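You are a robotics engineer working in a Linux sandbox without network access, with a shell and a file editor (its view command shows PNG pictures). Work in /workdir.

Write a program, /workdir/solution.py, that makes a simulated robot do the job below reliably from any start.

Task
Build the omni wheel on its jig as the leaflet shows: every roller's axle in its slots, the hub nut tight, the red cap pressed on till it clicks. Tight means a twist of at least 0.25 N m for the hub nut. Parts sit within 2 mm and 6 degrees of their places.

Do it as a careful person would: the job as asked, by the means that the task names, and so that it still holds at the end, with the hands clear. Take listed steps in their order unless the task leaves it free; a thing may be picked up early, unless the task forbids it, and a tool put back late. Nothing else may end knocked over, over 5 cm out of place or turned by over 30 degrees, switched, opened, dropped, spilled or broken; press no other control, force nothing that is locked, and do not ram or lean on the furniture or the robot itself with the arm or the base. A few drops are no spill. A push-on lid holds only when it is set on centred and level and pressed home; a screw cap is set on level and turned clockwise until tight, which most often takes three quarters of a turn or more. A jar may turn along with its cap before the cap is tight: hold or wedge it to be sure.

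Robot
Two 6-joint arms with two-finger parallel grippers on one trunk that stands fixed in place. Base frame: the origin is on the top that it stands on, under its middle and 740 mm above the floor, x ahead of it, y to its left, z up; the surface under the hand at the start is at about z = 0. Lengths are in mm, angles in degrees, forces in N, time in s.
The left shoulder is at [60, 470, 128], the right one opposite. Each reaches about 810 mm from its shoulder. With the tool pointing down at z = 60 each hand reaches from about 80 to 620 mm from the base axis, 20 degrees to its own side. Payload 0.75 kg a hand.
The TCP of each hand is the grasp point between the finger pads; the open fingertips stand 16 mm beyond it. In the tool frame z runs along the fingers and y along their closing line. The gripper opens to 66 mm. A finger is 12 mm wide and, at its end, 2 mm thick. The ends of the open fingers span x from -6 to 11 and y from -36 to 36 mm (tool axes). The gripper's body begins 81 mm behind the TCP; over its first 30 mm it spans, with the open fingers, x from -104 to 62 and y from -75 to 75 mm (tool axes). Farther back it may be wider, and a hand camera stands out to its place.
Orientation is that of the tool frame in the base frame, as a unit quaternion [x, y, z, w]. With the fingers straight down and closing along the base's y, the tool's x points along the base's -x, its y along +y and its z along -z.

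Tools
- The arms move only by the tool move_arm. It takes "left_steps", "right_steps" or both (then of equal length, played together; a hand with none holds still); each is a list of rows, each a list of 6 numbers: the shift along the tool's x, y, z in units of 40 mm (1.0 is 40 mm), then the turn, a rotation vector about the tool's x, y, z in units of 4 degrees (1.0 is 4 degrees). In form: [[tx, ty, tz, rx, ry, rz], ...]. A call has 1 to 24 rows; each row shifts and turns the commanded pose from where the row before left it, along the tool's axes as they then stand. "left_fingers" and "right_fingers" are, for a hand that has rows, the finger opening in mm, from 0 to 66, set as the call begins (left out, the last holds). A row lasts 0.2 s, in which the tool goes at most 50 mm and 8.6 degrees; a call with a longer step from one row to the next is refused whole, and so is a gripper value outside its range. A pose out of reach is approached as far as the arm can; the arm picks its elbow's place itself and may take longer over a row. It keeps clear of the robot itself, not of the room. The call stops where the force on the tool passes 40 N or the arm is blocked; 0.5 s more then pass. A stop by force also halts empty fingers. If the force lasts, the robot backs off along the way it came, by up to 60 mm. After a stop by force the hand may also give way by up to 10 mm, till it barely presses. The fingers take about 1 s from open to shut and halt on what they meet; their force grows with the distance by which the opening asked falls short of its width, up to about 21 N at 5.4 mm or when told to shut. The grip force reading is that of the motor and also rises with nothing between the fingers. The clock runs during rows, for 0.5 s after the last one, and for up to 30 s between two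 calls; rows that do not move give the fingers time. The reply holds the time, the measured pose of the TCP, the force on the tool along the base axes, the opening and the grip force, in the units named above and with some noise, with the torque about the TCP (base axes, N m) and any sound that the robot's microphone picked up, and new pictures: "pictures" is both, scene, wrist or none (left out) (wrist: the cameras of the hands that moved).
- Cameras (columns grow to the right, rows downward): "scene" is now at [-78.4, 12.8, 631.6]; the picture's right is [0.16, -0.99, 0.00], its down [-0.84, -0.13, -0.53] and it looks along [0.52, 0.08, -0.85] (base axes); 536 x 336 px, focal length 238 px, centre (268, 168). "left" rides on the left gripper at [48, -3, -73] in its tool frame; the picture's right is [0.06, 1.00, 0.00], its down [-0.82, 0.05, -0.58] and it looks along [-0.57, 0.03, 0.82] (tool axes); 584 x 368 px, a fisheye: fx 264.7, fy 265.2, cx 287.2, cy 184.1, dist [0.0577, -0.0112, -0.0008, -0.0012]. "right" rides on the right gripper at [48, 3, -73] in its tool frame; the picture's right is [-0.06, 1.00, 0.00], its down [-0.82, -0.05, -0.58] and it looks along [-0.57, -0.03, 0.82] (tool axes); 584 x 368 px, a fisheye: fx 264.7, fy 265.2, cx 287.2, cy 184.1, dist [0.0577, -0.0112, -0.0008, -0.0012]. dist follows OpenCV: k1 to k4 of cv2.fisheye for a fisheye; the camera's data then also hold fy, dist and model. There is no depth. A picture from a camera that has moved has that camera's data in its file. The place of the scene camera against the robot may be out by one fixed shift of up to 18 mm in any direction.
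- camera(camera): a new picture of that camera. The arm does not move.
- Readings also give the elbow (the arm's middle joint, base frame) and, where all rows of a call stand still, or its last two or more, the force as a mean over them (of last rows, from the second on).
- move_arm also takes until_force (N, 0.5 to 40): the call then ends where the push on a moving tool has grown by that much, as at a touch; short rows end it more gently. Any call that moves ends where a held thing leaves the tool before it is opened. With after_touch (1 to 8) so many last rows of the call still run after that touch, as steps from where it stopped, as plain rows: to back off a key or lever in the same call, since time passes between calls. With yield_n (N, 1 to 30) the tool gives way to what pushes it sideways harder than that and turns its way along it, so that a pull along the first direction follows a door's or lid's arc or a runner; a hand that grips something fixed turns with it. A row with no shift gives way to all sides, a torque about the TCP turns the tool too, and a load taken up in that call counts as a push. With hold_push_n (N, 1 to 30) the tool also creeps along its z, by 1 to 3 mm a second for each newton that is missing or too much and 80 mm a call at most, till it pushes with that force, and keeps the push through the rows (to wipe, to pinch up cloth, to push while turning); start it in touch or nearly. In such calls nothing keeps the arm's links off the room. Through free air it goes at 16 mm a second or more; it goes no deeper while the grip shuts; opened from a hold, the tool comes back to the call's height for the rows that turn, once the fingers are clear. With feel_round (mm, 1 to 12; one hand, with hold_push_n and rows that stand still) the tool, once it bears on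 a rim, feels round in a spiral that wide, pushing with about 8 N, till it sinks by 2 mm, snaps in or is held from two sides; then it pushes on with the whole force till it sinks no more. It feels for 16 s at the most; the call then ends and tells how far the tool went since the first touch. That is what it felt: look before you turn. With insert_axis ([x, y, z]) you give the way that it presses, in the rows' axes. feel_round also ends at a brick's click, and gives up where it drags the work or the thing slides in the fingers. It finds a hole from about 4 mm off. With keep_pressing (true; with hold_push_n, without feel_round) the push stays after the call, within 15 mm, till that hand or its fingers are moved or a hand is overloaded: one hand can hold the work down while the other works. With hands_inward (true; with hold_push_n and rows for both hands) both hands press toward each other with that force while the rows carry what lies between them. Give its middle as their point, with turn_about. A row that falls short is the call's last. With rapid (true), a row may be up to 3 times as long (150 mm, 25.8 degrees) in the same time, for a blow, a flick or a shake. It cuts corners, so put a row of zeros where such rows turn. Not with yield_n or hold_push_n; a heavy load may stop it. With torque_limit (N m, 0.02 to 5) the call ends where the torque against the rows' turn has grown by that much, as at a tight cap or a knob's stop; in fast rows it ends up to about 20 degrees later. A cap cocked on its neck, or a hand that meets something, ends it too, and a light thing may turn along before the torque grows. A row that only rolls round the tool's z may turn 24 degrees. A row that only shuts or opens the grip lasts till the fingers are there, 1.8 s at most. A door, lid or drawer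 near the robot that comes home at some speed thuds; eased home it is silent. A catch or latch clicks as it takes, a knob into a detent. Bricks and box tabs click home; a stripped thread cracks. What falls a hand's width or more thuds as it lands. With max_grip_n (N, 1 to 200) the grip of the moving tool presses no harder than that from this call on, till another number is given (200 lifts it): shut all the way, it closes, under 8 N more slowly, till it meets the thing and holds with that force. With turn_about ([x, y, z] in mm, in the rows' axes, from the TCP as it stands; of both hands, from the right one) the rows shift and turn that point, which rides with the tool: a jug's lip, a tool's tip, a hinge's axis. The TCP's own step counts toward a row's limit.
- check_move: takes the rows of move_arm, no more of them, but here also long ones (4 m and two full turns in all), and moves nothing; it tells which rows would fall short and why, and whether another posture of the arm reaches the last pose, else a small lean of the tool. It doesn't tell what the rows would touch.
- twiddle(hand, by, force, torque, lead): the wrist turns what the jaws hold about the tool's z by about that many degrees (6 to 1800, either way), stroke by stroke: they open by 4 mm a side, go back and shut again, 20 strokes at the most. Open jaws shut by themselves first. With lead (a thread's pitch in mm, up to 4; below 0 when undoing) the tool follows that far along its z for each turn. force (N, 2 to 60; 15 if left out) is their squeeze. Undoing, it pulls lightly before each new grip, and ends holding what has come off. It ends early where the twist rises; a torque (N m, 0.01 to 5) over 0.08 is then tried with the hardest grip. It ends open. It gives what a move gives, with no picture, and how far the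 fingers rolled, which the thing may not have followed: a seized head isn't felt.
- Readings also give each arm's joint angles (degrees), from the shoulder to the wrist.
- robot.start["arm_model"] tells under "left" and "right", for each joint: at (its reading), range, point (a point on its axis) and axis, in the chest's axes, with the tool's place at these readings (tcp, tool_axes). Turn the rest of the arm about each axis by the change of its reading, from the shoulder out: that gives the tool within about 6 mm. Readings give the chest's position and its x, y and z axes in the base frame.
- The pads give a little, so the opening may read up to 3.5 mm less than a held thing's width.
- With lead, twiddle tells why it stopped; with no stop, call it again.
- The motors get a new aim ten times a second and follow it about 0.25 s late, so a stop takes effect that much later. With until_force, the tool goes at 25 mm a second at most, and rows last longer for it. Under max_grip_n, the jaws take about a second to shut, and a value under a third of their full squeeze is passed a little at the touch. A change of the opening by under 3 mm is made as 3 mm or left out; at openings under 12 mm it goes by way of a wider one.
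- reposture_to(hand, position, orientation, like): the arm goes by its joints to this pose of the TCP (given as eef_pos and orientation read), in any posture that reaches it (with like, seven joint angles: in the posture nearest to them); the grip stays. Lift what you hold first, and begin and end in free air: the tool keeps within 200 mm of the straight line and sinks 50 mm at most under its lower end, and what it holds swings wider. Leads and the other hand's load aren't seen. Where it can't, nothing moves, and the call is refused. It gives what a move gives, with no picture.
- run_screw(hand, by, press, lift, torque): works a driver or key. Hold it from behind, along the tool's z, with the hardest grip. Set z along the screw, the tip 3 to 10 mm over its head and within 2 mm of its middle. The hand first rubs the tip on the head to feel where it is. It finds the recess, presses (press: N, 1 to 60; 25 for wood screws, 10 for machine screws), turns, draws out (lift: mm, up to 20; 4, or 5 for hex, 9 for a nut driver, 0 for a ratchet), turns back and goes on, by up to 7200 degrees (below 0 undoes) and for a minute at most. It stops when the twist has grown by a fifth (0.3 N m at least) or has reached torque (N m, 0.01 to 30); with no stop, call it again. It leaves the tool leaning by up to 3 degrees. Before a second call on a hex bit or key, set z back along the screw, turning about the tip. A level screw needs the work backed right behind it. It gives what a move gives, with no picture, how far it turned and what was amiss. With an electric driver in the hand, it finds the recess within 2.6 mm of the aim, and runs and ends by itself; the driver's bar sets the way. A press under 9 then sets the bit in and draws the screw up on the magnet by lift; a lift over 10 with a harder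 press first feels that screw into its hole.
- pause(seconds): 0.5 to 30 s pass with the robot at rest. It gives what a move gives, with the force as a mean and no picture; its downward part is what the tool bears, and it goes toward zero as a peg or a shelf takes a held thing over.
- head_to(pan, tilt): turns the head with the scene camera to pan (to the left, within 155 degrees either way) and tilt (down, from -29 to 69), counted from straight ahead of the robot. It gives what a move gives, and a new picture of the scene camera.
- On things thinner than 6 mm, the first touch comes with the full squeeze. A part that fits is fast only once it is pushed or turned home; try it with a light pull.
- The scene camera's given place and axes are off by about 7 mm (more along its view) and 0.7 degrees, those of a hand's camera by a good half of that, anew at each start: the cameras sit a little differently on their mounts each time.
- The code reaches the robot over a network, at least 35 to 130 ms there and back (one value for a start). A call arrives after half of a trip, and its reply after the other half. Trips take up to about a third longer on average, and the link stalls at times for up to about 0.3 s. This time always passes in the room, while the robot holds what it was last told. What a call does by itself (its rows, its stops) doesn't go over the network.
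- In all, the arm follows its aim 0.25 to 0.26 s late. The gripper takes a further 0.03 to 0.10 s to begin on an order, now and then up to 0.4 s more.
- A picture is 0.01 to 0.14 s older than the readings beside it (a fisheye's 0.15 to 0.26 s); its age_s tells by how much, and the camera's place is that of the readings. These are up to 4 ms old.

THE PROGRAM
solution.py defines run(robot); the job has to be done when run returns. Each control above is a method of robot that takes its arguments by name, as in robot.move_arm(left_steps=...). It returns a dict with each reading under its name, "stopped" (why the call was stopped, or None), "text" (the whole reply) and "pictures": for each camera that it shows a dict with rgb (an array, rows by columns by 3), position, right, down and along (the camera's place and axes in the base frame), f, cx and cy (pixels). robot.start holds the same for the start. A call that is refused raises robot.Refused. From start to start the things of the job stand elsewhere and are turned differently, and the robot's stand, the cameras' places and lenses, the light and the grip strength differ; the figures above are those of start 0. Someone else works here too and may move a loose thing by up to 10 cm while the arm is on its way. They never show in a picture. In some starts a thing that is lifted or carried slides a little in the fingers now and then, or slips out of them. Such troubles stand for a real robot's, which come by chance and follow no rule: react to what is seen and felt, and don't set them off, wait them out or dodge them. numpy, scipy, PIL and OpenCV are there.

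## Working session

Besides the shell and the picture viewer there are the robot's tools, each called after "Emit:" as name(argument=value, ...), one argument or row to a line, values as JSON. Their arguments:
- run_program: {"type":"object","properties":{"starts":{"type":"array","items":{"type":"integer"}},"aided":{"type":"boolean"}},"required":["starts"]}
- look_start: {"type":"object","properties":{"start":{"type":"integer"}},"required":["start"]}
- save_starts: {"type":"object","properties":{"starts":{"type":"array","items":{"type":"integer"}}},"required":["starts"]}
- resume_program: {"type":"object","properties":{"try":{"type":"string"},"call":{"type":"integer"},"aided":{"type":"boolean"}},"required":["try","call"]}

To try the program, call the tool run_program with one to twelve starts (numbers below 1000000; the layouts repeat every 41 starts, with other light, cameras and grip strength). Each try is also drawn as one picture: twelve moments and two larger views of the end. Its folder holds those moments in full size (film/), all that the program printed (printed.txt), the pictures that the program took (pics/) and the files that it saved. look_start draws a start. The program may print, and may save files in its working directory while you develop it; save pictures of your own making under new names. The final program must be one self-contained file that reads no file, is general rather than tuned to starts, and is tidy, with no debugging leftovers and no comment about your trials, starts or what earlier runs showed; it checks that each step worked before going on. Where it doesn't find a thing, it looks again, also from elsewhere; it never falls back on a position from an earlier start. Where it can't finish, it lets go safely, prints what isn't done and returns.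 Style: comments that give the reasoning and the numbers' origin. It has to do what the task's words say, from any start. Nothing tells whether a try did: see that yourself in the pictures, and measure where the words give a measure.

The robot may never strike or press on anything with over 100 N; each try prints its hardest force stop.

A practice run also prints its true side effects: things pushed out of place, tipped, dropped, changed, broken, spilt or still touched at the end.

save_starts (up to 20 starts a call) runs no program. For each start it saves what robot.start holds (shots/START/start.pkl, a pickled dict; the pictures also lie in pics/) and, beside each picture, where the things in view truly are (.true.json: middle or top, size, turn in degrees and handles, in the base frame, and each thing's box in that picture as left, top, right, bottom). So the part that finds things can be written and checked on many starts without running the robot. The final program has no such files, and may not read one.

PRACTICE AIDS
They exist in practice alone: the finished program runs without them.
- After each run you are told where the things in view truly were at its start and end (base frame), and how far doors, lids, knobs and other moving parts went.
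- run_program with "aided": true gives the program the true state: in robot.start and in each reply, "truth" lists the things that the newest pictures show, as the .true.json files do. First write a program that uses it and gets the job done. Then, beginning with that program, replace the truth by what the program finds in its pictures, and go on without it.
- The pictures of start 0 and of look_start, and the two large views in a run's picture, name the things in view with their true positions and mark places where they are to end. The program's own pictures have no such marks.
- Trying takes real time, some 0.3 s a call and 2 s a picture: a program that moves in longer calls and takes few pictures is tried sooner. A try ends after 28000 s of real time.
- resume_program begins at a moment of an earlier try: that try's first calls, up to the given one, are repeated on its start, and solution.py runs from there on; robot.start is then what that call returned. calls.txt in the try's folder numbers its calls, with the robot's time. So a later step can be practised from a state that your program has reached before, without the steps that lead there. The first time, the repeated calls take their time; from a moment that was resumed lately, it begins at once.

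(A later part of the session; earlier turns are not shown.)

```bash
cd /workdir && cat src/s0_head.py src/s1_shapes.py
```

```text
"""Build the omni wheel on its jig.

The leaflet's order: five rollers into the hub plate, the middle plate, five rollers into that,
the cover plate, the hub nut, the red cap.

The arms' readings are several millimetres and degrees off, and an axle's slot forgives less than
2 mm. So every part has an edge model, which is fitted to the pictures of the hand cameras: that
calibrates each arm, measures how a part lies in the fingers, aims it, and checks it afterwards.

Lengths are in mm, angles in degrees; a pose is a 4 x 4 matrix.
"""
from collections import namedtuple
from functools import cache
from itertools import islice

import cv2
import numpy as np
from scipy.spatial import ConvexHull
from scipy.spatial.transform import Rotation


class Trouble(Exception):
    """A step did not work out."""


# ---------------------------------------------------------------------------------------------
# Poses
# ---------------------------------------------------------------------------------------------

def rot(vector):
    return cv2.Rodrigues(np.radians(np.asarray(vector, float)))[0]


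def rotvec(matrix):
    return np.degrees(Rotation.from_matrix(matrix).as_rotvec())


def pose(x=0., y=0., z=0., rx=0., ry=0., rz=0.):
    """A shift, then a turn given as a rotation vector."""
    T = np.eye(4)
    T[:3, :3], T[:3, 3] = rot((rx, ry, rz)), (x, y, z)
    return T


def placed(point, matrix):
    T = np.eye(4)
    T[:3, :3], T[:3, 3] = matrix, point
    return T


def inv(T):
    return placed(-T[:3, :3].T @ T[:3, 3], T[:3, :3].T)


def apply(T, points):
    return np.asarray(points, float) @ T[:3, :3].T + T[:3, 3]


def twist(T):
    """The six numbers that pose() makes T from."""
    return np.r_[T[:3, 3], rotvec(T[:3, :3])]


def raised(T, height):
    return pose(z=height) @ T


def heading(T):
    return np.degrees(np.arctan2(T[1, 0], T[0, 0]))


def tilt(T):
    return np.degrees(np.arccos(np.clip(T[2, 2], -1, 1)))


def apart(A, B):
    """The level distance between two poses."""
    return np.hypot(*(A[:2, 3] - B[:2, 3]))


def wrap(angle, period=360):
    return (angle + period / 2) % period - period / 2


def polar(r, angle, z=0.):
    a = np.radians(angle)
    return np.stack(np.broadcast_arrays(r * np.cos(a), r * np.sin(a), z), -1)


def level(points, z):
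    points = np.array(points, float)
    return np.c_[points[:, :2], np.full(len(points), z)]


def orthonormal(columns):
    u, _, v = np.linalg.svd(np.array(columns, float).T)
    return u @ v


# ---------------------------------------------------------------------------------------------
# Models of the things
# ---------------------------------------------------------------------------------------------

class Shape:
    """A rigid thing: points on its edges, to fit to pictures, and convex solids, which hide what
    lies behind them and which the hand must keep clear of."""

    def __init__(self, step=2.5):
        self.step = step                        # distance between edge points
        self.sharp = np.zeros((0, 6))           # points on sharp edges, with the edge's direction
        self.rings = np.zeros((0, 4))           # round about z: r, z and the profile's direction
        self.planes = np.zeros((0, 4))          # the solids' faces, solid after solid
        self.first = []                         # each solid's first face
        self.corners = np.zeros((0, 3))         # the solids' corners
        self.skin = np.zeros((0, 3))            # and points between them, 8 mm apart at most
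        self.parts = []                         # (shape, pose) whose edges count as this one's

    def _along(self, points):
        points = np.array(points, float)
        for a, b in zip(points[:-1], points[1:]):
            length = np.linalg.norm(b - a)
            n = max(1, round(length / self.step))
            yield np.c_[a + np.outer((np.arange(n) + .5) / n, b - a), np.tile((b - a) / length, (n, 1))]

    def line(self, points, closed=False):
        points = np.r_[points, points[:1]] if closed else points
        self.sharp = np.vstack([self.sharp, *self._along(points)])

    def arc(self, r, z, start=0, end=360, centre=(0, 0, 0)):
        n = max(1, round(np.radians(end - start) * r / self.step))
        a = start + (np.arange(n) + .5) / n * (end - start)
        self.sharp = np.r_[self.sharp, np.c_[polar(r, a, z) + centre, polar(1, a + 90)]]

    def solid(self, points):
        hull = ConvexHull(points)
        self.first.append(len(self.planes))
        self.planes = np.r_[self.planes, np.unique(hull.equations.round(4), axis=0)]
        self.corners = np.r_[self.corners, points]
        ends = hull.points[hull.simplices[:, [0, 1, 1, 2, 2, 0]].reshape(-1, 2)]
        skin = np.concatenate([np.linspace(a, b, int(np.linalg.norm(b - a) / 8) + 2) for a, b in ends])
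        self.skin = np.r_[self.skin, np.unique(skin.round(2), axis=0)]

    def prism(self, outline, bottom, top):
        self.solid(np.r_[level(outline, bottom), level(outline, top)])

    def box(self, xs, ys, zs):
        self.solid([(x, y, z) for x in xs for y in ys for z in zs])

    def lathe(self, profile):
        """A round body about z, from its (r, z) profile."""
        self.rings = np.vstack([self.rings, *self._along(profile)])
        self.solid(np.concatenate([polar(r, np.arange(0, 360, 22.5), z) for r, z in profile]))

    def add(self, part, T, edges=True):
        normals = part.planes[:, :3] @ T[:3, :3].T
        self.first += [len(self.planes) + k for k in part.first]
        self.planes = np.r_[self.planes, np.c_[normals, part.planes[:, 3] - normals @ T[:3, 3]]]
        self.corners = np.r_[self.corners, apply(T, part.corners)]
        self.skin = np.r_[self.skin, apply(T, part.skin)]
        if edges:
            self.parts.append((part, T))
        return self

    @property
    def radius(self):
        return np.hypot(self.corners[:, 0], self.corners[:, 1]).max()

    def edges(self, eye):
        """Edge points and directions, with the outlines that the round bodies have from eye."""
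        r, z, dr, dz = self.rings.T
        cosine = (r + dr / dz * (eye[2] - z)) / (np.hypot(*eye[:2]) + 1e-6)
        ok = abs(cosine) < .97
        facing, half = np.degrees(np.arctan2(eye[1], eye[0])), np.degrees(np.arccos(cosine[ok]))
        found = [self.sharp] + [np.c_[polar(r[ok], a, z[ok]), polar(dr[ok], a, dz[ok])]
                                for a in (facing - half, facing + half)]
        for part, T in self.parts:
            e = part.edges(apply(inv(T), eye))
            found.append(np.c_[apply(T, e[:, :3]), e[:, 3:] @ T[:3, :3].T])
        return np.concatenate(found)

    def _heights(self, points):
        planes = self.planes.astype(np.float32)
        return planes[:, :3] @ points.T.astype(np.float32) + planes[:, 3:]

    def hides(self, points, eye, grow=-.3):
        """Which points lie behind a solid (grown by that much), seen from eye."""
        if not self.first or not len(points):
            return np.zeros(len(points), bool)
        e, p = self._heights(eye[None]) - grow, self._heights(points) - grow
        with np.errstate(divide='ignore', invalid='ignore'):
            cross = e / (e - p)                 # where the ray from the eye passes each face
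        enter = np.maximum.reduceat(np.where(e > 0, np.where(p > 0, 2, cross), 0), self.first)
        leave = np.minimum.reduceat(np.where((e <= 0) & (p > 0), cross, 1), self.first)
        return (enter < leave).any(0)

    def distance(self, points):
        """From each point to the nearest solid; it comes out short near the corners."""
        return np.maximum.reduceat(self._heights(points), self.first).min(0)


# All measures below come from fitting these models to hand-camera pictures. A part's z runs up
# from its underside; the corners of the five-sided post and holes lie at 0, 72, ... degrees.
FIVE = 72 * np.arange(5)
WHEEL_RADIUS = 61.7
SLOT_RADIUS = 51.4          # from the wheel's axis to a roller's middle
HUB_TOP = 47.0              # the hub plate's upper face, over the table
MIDDLE_TOP = 27.3           # the middle plate's slotted face, over its underside
AXLE_DEPTH = 2.2            # a seated axle's middle, under the slotted face
STUD_TOP = 113.5


def add_spider(shape, turn, stem, gap, disc, bottom, top, slotted=False):
    """Five arms: stems of half width stem, whose heads leave twice gap free for a roller."""
    c, s = np.cos(np.radians(36)), np.sin(np.radians(36))

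    def face(u):
        return np.array([u * c + gap * s, u * s - gap * c, 0])

    root, knee = np.array([np.sqrt(disc ** 2 - stem ** 2), stem, 0]), np.array([(gap + stem * c) / s, stem, 0])
    tip, slot_in, slot_out = face(np.sqrt(WHEEL_RADIUS ** 2 - gap ** 2)), face(47.9), face(55.5)
    head, neck = np.degrees(np.arctan2(tip[1], tip[0])), np.degrees(np.arcsin(stem / disc))
    mirror = np.array([1, -1, 1])
    for angle in turn + FIVE:
        R = rot((0, 0, angle)).T
        for side in (1, mirror):
            def at(z, *points):
                return level(np.array(points) * side @ R, z)
            shape.line(at(bottom, root, knee, tip))
            if slotted:
                shape.line(at(top, root, knee, slot_in, (47.9 / c, 0, 0)))
                shape.line(at(top, slot_out, tip))
            else:
                shape.line(at(top, root, knee, tip))
            for corner in (knee, tip):
                shape.line(np.r_[at(bottom, corner), at(top, corner)])
        for z in (bottom, top):
            shape.arc(WHEEL_RADIUS, z, angle - head, angle + head)
        shape.arc(disc, top if slotted else bottom, angle + neck, angle + 72 - neck)
        inner = root * (.9, 1, 1)
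        shape.prism(np.array([inner, knee, knee * mirror, inner * mirror]) @ R, bottom, top)
        shape.prism(np.r_[[knee, knee * mirror], polar(WHEEL_RADIUS, np.linspace(-head, head, 4))] @ R, bottom, top)


def hub_shape():
    """The hub plate with its post and stud; z counts from the table."""
    shape = Shape()
    add_spider(shape, 0, 5.15, 21.25, 21.7, 30.5, HUB_TOP, slotted=True)
    shape.lathe([(21.7, 18), (21.7, HUB_TOP)])
    shape.arc(21.7, 18)
    post = np.array([polar(15, FIVE, HUB_TOP), polar(15, FIVE, 88.6), polar(11.9, FIVE, 93)])
    for ring in post:
        shape.line(ring, closed=True)
    for k in range(5):
        shape.line(post[:, k])
    shape.solid(post.reshape(-1, 3))
    shape.lathe([(5, 93), (5, STUD_TOP)])
    shape.arc(5, STUD_TOP)
    return shape


def jig_shape():
    shape = Shape()
    x, y, z = 34.3, 74.5, 7.2
    shape.lathe([(30.2, z), (30.2, 18)])
    shape.arc(30.2, z)
    shape.arc(30.2, 18)
    for m in (1, -1):                           # the plate's corners are rounded over 8 mm
        shape.line([(m * x, 8 - y, z), (m * x, y - 8, z)])
        shape.line([(8 - x, m * y, z), (x - 8, m * y, z)])
        for n in (1, -1):
            shape.arc(3.5, z, centre=(m * 24.1, n * 64.2, 0))
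    shape.box((-x, x), (-y, y), (0, z))
    return shape


def middle_shape():
    shape = Shape()
    add_spider(shape, 0, 4.35, 22.85, 21.6, 0, 10.8)
    add_spider(shape, 36, 5.2, 21.2, 21.6, 10.8, MIDDLE_TOP, slotted=True)
    shape.lathe([(21.6, 0), (21.6, MIDDLE_TOP)])
    shape.lathe([(19.7, MIDDLE_TOP), (19.7, 36.3)])
    shape.arc(19.7, 36.3)
    shape.line(polar(15.1, FIVE, 36.3), closed=True)
    return shape


def cover_shape():
    shape = Shape()
    add_spider(shape, 36, 4.25, 22.8, 26.2, 0, 7.7)
    shape.lathe([(26.2, 0), (26.2, 18.5)])
    shape.arc(26.2, 18.5)
    shape.line(polar(15.05, FIVE, 18.5), closed=True)
    return shape


def roller_shape():
    """A roller about its middle, with the axle along x."""
    shape = Shape(1.5)
    t = np.linspace(-1, 1, 7)
    shape.lathe(np.c_[12.48 - 2.84 * t ** 2 - .46 * t ** 4, 19.87 * t])
    for m in (1, -1):
        shape.arc(9.18, m * 19.87)
        shape.arc(5.37, m * 19.87)              # the bright washer
        shape.lathe([(1.95, m * 19.87), (1.95, m * 25)])
        shape.arc(1.95, m * 25)
    return Shape().add(shape, pose(ry=90))


def nut_shape():
    shape = Shape(1.5)
    shape.lathe([(19, 0), (19, 12)])
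    for r, z in ((19, 0), (19, 12), (5, 12)):
        shape.arc(r, z)
    return shape


def cap_shape():
    shape = Shape(1.)
    profile = [(9, 0), (9, 11), (6, 14)]
    shape.lathe(profile)
    for r, z in profile:
        shape.arc(r, z)
    return shape


def rack_shape():
    """A channel along x, open at both ends."""
    shape = Shape(5)
    half = np.array([(32, 0), (32, 20), (21.4, 20), (21.4, 4)])
    for m in (1, -1):
        for y, z in half:
            shape.line([(-122, m * y, z), (122, m * y, z)])
        shape.line([(m * 122, y, z) for y, z in np.r_[half, half[::-1] * (-1, 1)]], closed=True)
        shape.box((-122, 122), (m * 21.4, m * 32), (0, 20))
    shape.box((-122, 122), (-32, 32), (0, 4))
    return shape


def leaflet_shape():
    """An A3 board that leans back at 60 degrees, from the middle of its foot."""
    shape = Shape(10)
    shape.line([(0, -210, 5), (0, 210, 5), (148, 210, 263), (148, -210, 263)], closed=True)
    shape.solid([(x, y, z) for x, z in ((0, 0), (0, 5), (148, 263), (193, 0)) for y in (-210, 210)])
    return shape


def finger_shape(side):
    """A finger in the tool's frame, as it stands when the hand is shut."""
    shape, mirror = Shape(), np.array([1, side, 1])
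    near, far, outer = (8.7, 0, 16), (-1.5, 0, 16), (8.7, .55, 16)
    knee, back, bulge = (18.5, 4, -33.9), (-19.7, 4.45, -40.9), (19, 21.35, -33.9)
    for points in ((back, far, near, knee), (outer, bulge), ((-13.3, 6.1, -43.9), (3.1, 1.3, -.9))):
        shape.line(np.array(points) * mirror)
    shape.solid(np.array([near, far, outer, (-1.5, 2, 16), knee, back, bulge, (-19.7, 24, -40.9)]) * mirror)
    side_view = (18.5, -34), (25, -41), (27, -47), (25, -53), (19, -56), (19, -81), (-24, -81), (-24, -45)
    shape.solid(np.array([(x, y, z) for x, z in side_view for y in (4.5, min(27, 4.5 - z / 2))]) * mirror)
    return shape


def body_shape():
    """The gripper's body, as the other hand's camera shows it: a cross within the task's figures."""
    shape = Shape()
    shape.prism([(m * x, n * y) for x, y in ((37, 15), (26, 75)) for m in (1, -1) for n in (1, -1)], -108, -72)
    shape.box((26, 64), (-13, 13), (-100, -70))         # the fisheye camera
    shape.box((-106, -26), (-27, 27), (-140, -93))      # a housing on the other side
    shape.lathe([(48, -235), (48, -108)])               # the wrist
    return shape


def stand_shape(shoulders):
    """The robot's mast with its foot, and the bases of the arms."""
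    shape, base = Shape(), Shape()
    shape.lathe([(53, 0), (53, 45), (38, 105)])
    shape.lathe([(22, 105), (22, 450)])
    base.lathe([(100, 0), (100, 75)])
    for x, y, _ in shoulders:
        shape.add(base, pose(x, y))
    return shape


HUB, JIG, BODY = hub_shape(), jig_shape(), body_shape()
SHAPES = dict(roller=roller_shape(), middle=middle_shape(), cover=cover_shape(), nut=nut_shape(), cap=cap_shape(),
              rack=rack_shape(), leaflet=leaflet_shape(), hub=Shape().add(HUB, pose()).add(JIG, pose()))
FINGERS = {side: finger_shape(side) for side in (1, -1)}
FINGERTIP = np.array([3.6, 0, 16])              # between the fingertips, in the tool's frame


@cache
def jaws(opening):
    shape = Shape()
    for side, finger in FINGERS.items():
        shape.add(finger, pose(y=side * opening / 2))
    return shape
```

```bash
cd /workdir && cat src/s4_see.py src/s2_fit.py
```

```text
# ---------------------------------------------------------------------------------------------
# Finding things
# ---------------------------------------------------------------------------------------------

AREA = (-90, 680), (-640, 640)      # x and y of the table, as far as a hand can pick from it
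CELL = 2.                           # mm a pixel, in the views from above

# How a kind looks. rest: its origin's height when it lies on the table; plane: the height of the
# outline that is searched for; turns: those to try; face: points on its upper faces; colour: the
# measured ranges, widened, of brightness against the table, red over green and blue over green;
# doubt: how far a fit may move it; least: the score that true fits reach and false ones don't.
Looks = namedtuple('Looks', 'rest plane turns face colour doubt least')
ARMS = np.r_[polar(32, FIVE + 36), polar(54, FIVE + 36)]
LOOKS = dict(
    leaflet=Looks(0, 0, (), None, None, (12, 12, 3, 1, 1, 3), .7),
    hub=Looks(0, HUB_TOP, range(0, 72, 6), level(-ARMS, HUB_TOP),
              ((0, 1), (.8, 1.2), (.8, 1.3)), (10, 10, 8, 2, 2, 8), .65),
    rack=Looks(0, 20, range(0, 180, 3), np.array([(x, y, 20) for x in range(-112, 113, 25) for y in (-27, 27)]),
               ((.7, 9), (.85, 1.2), (.8, 1.2)), (8, 8, 3, 1, 1, 3), .7),
    middle=Looks(0, 27, range(0, 72, 6), level(ARMS, 27), ((.4, 2), (1.2, 9), (0, .9)), (6, 6, 3, 2, 2, 8), .65),
    cover=Looks(0, 8, range(0, 72, 6), level(ARMS, 8), ((.3, 2), (0, .9), (1.3, 9)), (6, 6, 3, 2, 2, 8), .65),
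    nut=Looks(0, 12, [0], polar(12, range(0, 360, 45), 12),
              ((.65, 9), (.88, 1.15), (.8, 1.2)), (6, 6, 3, 2, 2, .01), .75),
    roller=Looks(12.5, 12.5, range(0, 180, 15), np.array([(x, y, 8) for x in (-12, -4, 4, 12) for y in (-3, 3)]),
                 ((0, .72), (.8, 1.2), (.8, 1.2)), (6, 6, 3, .01, 4, 12), .72),
    cap=Looks(0, 11, [0], polar(3, range(0, 360, 90), 13), ((.3, 2), (1.6, 9), (.72, 1.3)), (6, 6, 3, 2, 2, .01), .55))


def coloured(picture, kind, T, blockers=()):
    """Whether a thing at T would be in view and have its kind's colour."""
    face = apply(T, LOOKS[kind].face)
    around = level(T[:3, 3] + polar(SHAPES[kind].radius + 12, range(0, 360, 15)), 0)
    red, green, blue = colour = np.median(picture.colours(face), 0)
    seen = colour.mean() / np.percentile(picture.colours(around).mean(1), 80), red / green, blue / green
    return (all(low < value < high for value, (low, high) in zip(seen, LOOKS[kind].colour))
            and picture.shows(face, blockers).mean() > .35)


@cache
def templates(kind):
    """A kind's outline from straight above, as a grain kernel for each of its turns."""
    shape, looks, eye = SHAPES[kind], LOOKS[kind], np.array([0, 0, 5000.])
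    edges = shape.edges(eye)
    edges = edges[(abs(edges[:, 2] + looks.rest - looks.plane) < 3) & (abs(edges[:, 5]) < .5)]
    edges = edges[~shape.hides(edges[:, :3], eye)]
    half = int(np.hypot(edges[:, 0], edges[:, 1]).max() / CELL) + 1
    kernels = np.zeros((len(looks.turns), 2 * half + 1, 2 * half + 1, 2), np.float32)
    for kernel, turn in zip(kernels, looks.turns):
        u, v = np.round(apply(pose(rz=turn), edges[:, :3])[:, :2].T / CELL).astype(int) + half
        np.add.at(kernel, (v, u), doubled(apply(pose(rz=turn + 90), edges[:, 3:])[:, :2]) / len(edges))
    return kernels


def candidates(picture, kind, most, blockers=(), base=0.):
    """The poses, on a level at height base, at which the view from above looks most like a kind."""
    looks, eye = LOOKS[kind], picture.camera[:3, 3]
    span = 1.4 * (eye[2] - base)                # beyond 55 degrees from straight down it is too skewed
    xs, ys = (np.arange(max(low, at - span), min(high, at + span), CELL) for (low, high), at in zip(AREA, eye))
    points = np.stack(np.broadcast_arrays(xs, ys[:, None], base + looks.plane), -1)
    view = cv2.remap(picture.linear, picture.pixels(points).astype(np.float32), None, cv2.INTER_LINEAR)
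    coarse = points[1::3, 1::3]
    shown = picture.shows(coarse.reshape(-1, 3)).reshape(coarse.shape[:2]).astype(np.float32)
    grain = grain_of(view) * cv2.resize(shown, view.shape[1::-1])[..., None]
    match = np.array([sum(cv2.filter2D(grain[..., k], -1, kernel[..., k], borderType=cv2.BORDER_CONSTANT)
                          for k in (0, 1)) for kernel in templates(kind)])
    best = match.max(0)
    rows, columns = np.nonzero((best == cv2.dilate(best, np.ones((7, 7)))) & (best > .2))
    peaks = sorted(zip(rows, columns), key=lambda peak: -best[peak])[:400]
    poses = (pose(xs[u], ys[v], base + looks.rest, rz=looks.turns[match[:, v, u].argmax()]) for v, u in peaks)
    return list(islice((T for T in poses if coloured(picture, kind, T, blockers)), most))


def grounded(picture, T, z):
    """A pose moved along the line of sight to height z, and set level."""
    eye, sight = picture.camera[:3, 3], T[:3, 3] - picture.camera[:3, 3]
    return pose(*eye + sight * (z - eye[2]) / sight[2], rz=heading(T))


def recognise(picture, kind, seeds, blockers=(), **options):
    """The true fits of a kind that come from these first guesses, the best first."""
    looks = LOOKS[kind]
    fits = [picture.fit(SHAPES[kind], T, looks.doubt, blockers=blockers, **options) for T in seeds]
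    return sorted((fit for fit in fits if fit.score > looks.least and fit.count > 50
                   and (looks.colour is None or coloured(picture, kind, fit.pose, blockers))), key=lambda f: -f.score)


def find_hub(picture):
    """The hub repeats every 72 degrees; its jig tells these turns apart."""
    return recognise(picture, 'hub', [T @ pose(rz=turn) for T in candidates(picture, 'hub', 3) for turn in FIVE])


def find_leaflet(picture):
    """It stands at the table's far side, facing the robot."""
    guesses = (pose(x, y, rz=turn) for x in range(380, 600, 50) for y in range(-200, 201, 80) for turn in (-8, 8))
    seeds = [grounded(picture, picture.slide(SHAPES['leaflet'], T, 24), 0) for T in guesses]
    return recognise(picture, 'leaflet', seeds, widths=(8, 6, 4, 2.5, 1.5, 1, .8))


class Thing:
    def __init__(self, kind, T):
        self.kind, self.shape, self.pose = kind, SHAPES[kind], T
        self.failures = 0
        self.seen_from = np.inf                 # how far off the camera was that placed it


class Table:
    """Where things stand: the robot's own stand, the wheel as far as it is built, and the rest."""

    def __init__(self, calibration, shoulders):
        self.calibration, self.stand = calibration, stand_shape(shoulders)
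        self.things = []                        # in the base frame
        self.built = []                         # in the hub's frame

    def of(self, *kinds):
        return [thing for thing in self.things if thing.kind in kinds]

    def wheel(self, without=None):
        """Only the hub and the plates give it edges: the jig and the small parts have play."""
        shape = Shape().add(HUB, pose()).add(JIG, pose(), edges=False)
        for part in self.built:
            if part is not without:
                shape.add(part.shape, part.pose, edges=part.kind in ('middle', 'cover'))
        return shape

    def obstacles(self, things):
        return [(self.stand, pose()), (self.wheel(), self.calibration.hub)] + [(t.shape, t.pose) for t in things]

    def blockers(self, thing_kind):
        """What may hide a kind. The leaflet is grown the most, for it has pictures of all the parts."""
        large = [kind for kind in ('leaflet', 'rack', 'middle', 'cover') if kind != thing_kind]
        return [(shape, T, 12 if shape is SHAPES['leaflet'] else 0) for shape, T in self.obstacles(self.of(*large))]

    def merge(self, kind, fits, picture):
        """Take in the fits of one picture, and give the things that they are of."""
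        seen = []
        spacing = max(24, SHAPES[kind].radius)  # no two of a kind lie closer than this
        for fit in fits:
            same = [thing for thing in self.of(kind) if apart(thing.pose, fit.pose) < spacing]
            if not same:
                same = [Thing(kind, fit.pose)]
                self.things += same
            if any(thing in seen for thing in same):
                continue
            thing = min(same, key=lambda thing: apart(thing.pose, fit.pose))
            seen.append(thing)
            # From afar a place is up to 10 mm out; that must not spoil one measured from near by.
            distance = np.linalg.norm((fit.pose - picture.camera)[:3, 3])
            if distance < max(230, 1.1 * thing.seen_from) or apart(thing.pose, fit.pose) > 12:
                turns = dict(roller=(0, 180), rack=(0, 180), middle=FIVE, cover=FIVE).get(kind, [0])
                turn = min(turns, key=lambda t: abs(wrap(heading(fit.pose) + t - heading(thing.pose))))
                thing.pose, thing.seen_from = fit.pose @ pose(rz=turn), distance
        return seen

    def spot(self, picture, kinds):
        """Bring the table up to date from a hand's picture. Of the parts, only these kinds are loose."""
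        for kind in ('leaflet', 'rack', 'middle', 'cover', 'nut', 'roller', 'cap'):     # the large hide the small
            looks, blockers, fits = LOOKS[kind], self.blockers(kind), []
            for thing in self.of(kind):
                T = thing.pose
                T = T if T[2, 3] > 30 else pose(*T[:2, 3], looks.rest, rz=heading(T))
                fits += recognise(picture, kind, [T, picture.slide(thing.shape, T, 12, blockers)], blockers, prior=T)
            if kind in kinds:
                new = recognise(picture, kind, candidates(picture, kind, 16 if kind == 'roller' else 3, blockers), blockers)
                # A thing at the picture's rim shows too little to be placed by it.
                fits += [fit for fit in new if np.sqrt(fit.spread[:2, :2].trace()) < 5]
            seen = self.merge(kind, sorted(fits, key=lambda fit: -fit.score), picture)
            for thing in self.of(kind) if kind in kinds else ():
                face = apply(thing.pose, looks.face)
                in_view = apart(thing.pose, picture.camera) < picture.camera[2, 3] and picture.shows(face, blockers).all()
                buried = any(shape.distance(apply(inv(T), face)).min() < 0 for shape, T, _ in blockers)
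                if buried or in_view and thing not in seen:
                    self.things.remove(thing)


# ---------------------------------------------------------------------------------------------
# Fitting a model to a picture
# ---------------------------------------------------------------------------------------------

def grain_of(image):
    """The edges' direction as a doubled angle, fading out under 4 grey levels a pixel."""
    smooth = cv2.GaussianBlur(image, (0, 0), .8)
    gx, gy = cv2.Sobel(smooth, -1, 1, 0) / 8, cv2.Sobel(smooth, -1, 0, 1) / 8
    xx, xy, yy = (gx * gx).sum(2), (gx * gy).sum(2), (gy * gy).sum(2)
    return cv2.GaussianBlur(np.dstack([xx - yy, 2 * xy]) / (xx + yy + 16)[..., None], (0, 0), 1.2)


def doubled(normals):
    return np.c_[normals[:, 0] ** 2 - normals[:, 1] ** 2, 2 * normals.prod(1)]


class Picture:
    """One picture, with the camera's pose and the known things that stand in its view."""

    GAMMA = 1.5     # undoes enough of the camera's tone curve for an edge to lie where it looks

    def __init__(self, data, camera=None):
        self.rgb = data['rgb']
        self.focal = np.array([data['f'], data.get('fy', data['f'])])
        self.centre = np.array([data['cx'], data['cy']])
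        self.dist = data.get('dist')
        self.given = placed(data['position'], orthonormal([data['right'], data['down'], data['along']]))
        self.camera = self.given if camera is None else camera
        self.blockers = []                      # (shape, pose, margin)
        self.linear = cv2.GaussianBlur(255 * (self.rgb.astype(np.float32) / 255) ** self.GAMMA, (0, 0), .6)
        self.grain = grain_of(self.linear)

    def move_to(self, camera):
        """Correct the camera's pose; the hand in the picture goes with it."""
        shift = camera @ inv(self.camera)
        self.camera, self.blockers = camera, [(shape, shift @ T, margin) for shape, T, margin in self.blockers]

    def _bend(self, angle):
        return 1 + sum(k * angle ** (2 * n + 2) for n, k in enumerate(self.dist))

    def project(self, points):
        """The pixels of points that are given in the camera's frame."""
        if self.dist is None:
            return points[..., :2] / np.maximum(points[..., 2:], 1e-6) * self.focal + self.centre
        r = np.hypot(points[..., 0], points[..., 1]) + 1e-9
        angle = np.minimum(np.arctan2(r, points[..., 2]), 1.6)
        return points[..., :2] * (angle * self._bend(angle) / r)[..., None] * self.focal + self.centre

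    def pixels(self, points):
        return self.project(apply(inv(self.camera), points))

    def rays(self, pixels):
        """Unit rays in the camera's frame."""
        m = (np.asarray(pixels, float) - self.centre) / self.focal
        r = np.linalg.norm(m, axis=-1, keepdims=True) + 1e-9
        angle = np.arctan(r)
        if self.dist is not None:
            for _ in range(8):
                angle = r / self._bend(angle)
        return np.concatenate([m * np.sin(angle) / r, np.cos(angle)], -1)

    def shows(self, points, blockers=()):
        """Which points lie in the picture and behind no known thing."""
        local = apply(inv(self.camera), points)
        u, v = self.project(local).T
        height, width = self.rgb.shape[:2]
        ok = (u > 4) & (u < width - 5) & (v > 4) & (v < height - 5)
        ok &= local[:, 2] > .55 * np.hypot(local[:, 0], local[:, 1])    # a fisheye's round frame
        for shape, T, margin in [*self.blockers, *blockers]:
            back = inv(T)
            ok[ok] = ~shape.hides(apply(back, points[ok]), apply(back, self.camera[:3, 3]), margin)
        return ok

    def colours(self, points):
        return cv2.remap(self.rgb, self.pixels(points)[None].astype(np.float32), None, cv2.INTER_LINEAR)[0] + 1.

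    def visible_edges(self, shape, T, blockers=()):
        eye = apply(inv(T), self.camera[:3, 3])
        edges = shape.edges(eye)
        edges = edges[self.shows(apply(T, edges[:, :3]), blockers)]
        sight = edges[:, :3] - eye
        sight /= np.linalg.norm(sight, axis=1, keepdims=True)
        edges = edges[abs((sight * edges[:, 3:]).sum(1)) < .95]         # not those seen end on
        return edges[~shape.hides(edges[:, :3], eye)]

    def outline(self, edges, T):
        """The pixels of edge points, and the edges' normals there."""
        pixels = self.pixels(apply(T, edges[:, :3]))
        along = self.pixels(apply(T, edges[:, :3] + .1 * edges[:, 3:])) - pixels
        return pixels, along[:, ::-1] * (-1, 1) / (np.linalg.norm(along, axis=1, keepdims=True) + 1e-12)

    def steps(self, pixels, normals, reach):
        """Along each normal: where the colour steps, and how sure (0 to 1) each step is."""
        k = np.arange(-reach - 1, reach + 1.01, .5)
        tangents = normals[:, ::-1] * (1, -1)
        grid = (pixels[:, None, None] + k[:, None] * normals[:, None, None]
                + np.array([-1.5, 0, 1.5])[:, None, None] * tangents[:, None, None])
        colour = cv2.remap(self.linear, grid.astype(np.float32).reshape(-1, len(k), 2), None, cv2.INTER_CUBIC,
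                           borderMode=cv2.BORDER_REPLICATE).reshape(len(pixels), 3, len(k), 3).mean(1)
        slope = np.linalg.norm(colour[:, 2:] - colour[:, :-2], axis=2)
        # The cameras' grain is about 1.5 grey levels in the dark and 5.5 in white.
        grey = (np.maximum(colour.mean(2)[:, 2:-2], 0) / 255 + 1e-3) ** (1 / self.GAMMA)
        noise = (1.5 + 4 * grey) * self.GAMMA * grey ** (self.GAMMA - 1)
        a, b, c = slope[:, :-2], slope[:, 1:-1], slope[:, 2:]
        peak = (b > a) & (b >= c)
        where = k[2:-2] + .25 * (a - c) / np.minimum(a - 2 * b + c, -1e-6)
        return np.where(peak, where, 0), np.where(peak, b ** 2 / (b ** 2 + (1.5 * noise) ** 2), 0)

    def slide(self, shape, T, reach, blockers=()):
        """Swing a model about the camera, by up to reach pixels, to where its edges fit best."""
        edges = self.visible_edges(shape, T, blockers)
        if len(edges) < 8:
            return T
        pixels, normals = self.outline(edges[::max(1, len(edges) // 300)], T)
        shifts = np.arange(-(reach // 2), reach // 2 + 1) * 2
        u, v = np.round(pixels).astype(int).T
        grain = self.grain[np.clip(v[:, None, None] + shifts[:, None], 0, self.rgb.shape[0] - 1),
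                           np.clip(u[:, None, None] + shifts, 0, self.rgb.shape[1] - 1)]
        match = np.einsum('nk,nijk->ij', doubled(normals), grain)
        row, column = np.unravel_index(match.argmax(), match.shape)
        middle = pixels.mean(0)
        swing = np.degrees(np.cross(self.rays(middle), self.rays(middle + (shifts[column], shifts[row]))))
        return self.camera @ pose(0, 0, 0, *swing) @ inv(self.camera) @ T

    def fit(self, shape, T, doubt, widths=(4, 2.5, 1.5, 1, .8), blockers=(), prior=None):
        """Move a model from T till its edges lie on the picture's.

        doubt is the spread of the six pose numbers about prior (or T), in the model's own frame.
        Each round weighs the colour steps that lie within about its width (pixels) of an edge.
        """
        prior = T if prior is None else prior
        stiffness = np.diag(1 / np.array(doubt, float) ** 2)
        for n, width in enumerate(widths):
            if n % 2 == 0:
                edges = self.visible_edges(shape, T, blockers)
            if len(edges) < 8:
                return Fit(prior, 0., 0, stiffness)
            pixels, normals = self.outline(edges, T)
            where, sure = self.steps(pixels, normals, np.ceil(2.5 * width))
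            J = np.array([((self.pixels(apply(T @ pose(*d), edges[:, :3])) - pixels) * normals).sum(1) * 100
                          for d in np.eye(6) * .01]).T
            strain, change = twist(inv(prior) @ T), np.zeros(6)
            for _ in range(5):
                w = sure * np.exp(-.5 * ((where - (J @ change)[:, None]) / width) ** 2)
                total = w.sum(1) + 1e-9
                weight = (w * sure).sum(1) / (total + .25) / (2 * width) ** 2
                information = J.T @ (J * weight[:, None]) + stiffness
                change = np.linalg.solve(information, J.T @ (weight * (w * where).sum(1) / total) - stiffness @ strain)
            T = T @ pose(*change)
        score = (sure * (abs(where - (J @ change)[:, None]) < 1)).max(1).mean()
        return Fit(T, score, len(edges), information)


class Fit:
    """A fitted pose; score is the share of the count visible edge points that lie on an edge."""

    def __init__(self, T, score, count, information):
        self.pose, self.score, self.count, self.spread = T, float(score), count, np.linalg.inv(information)
```

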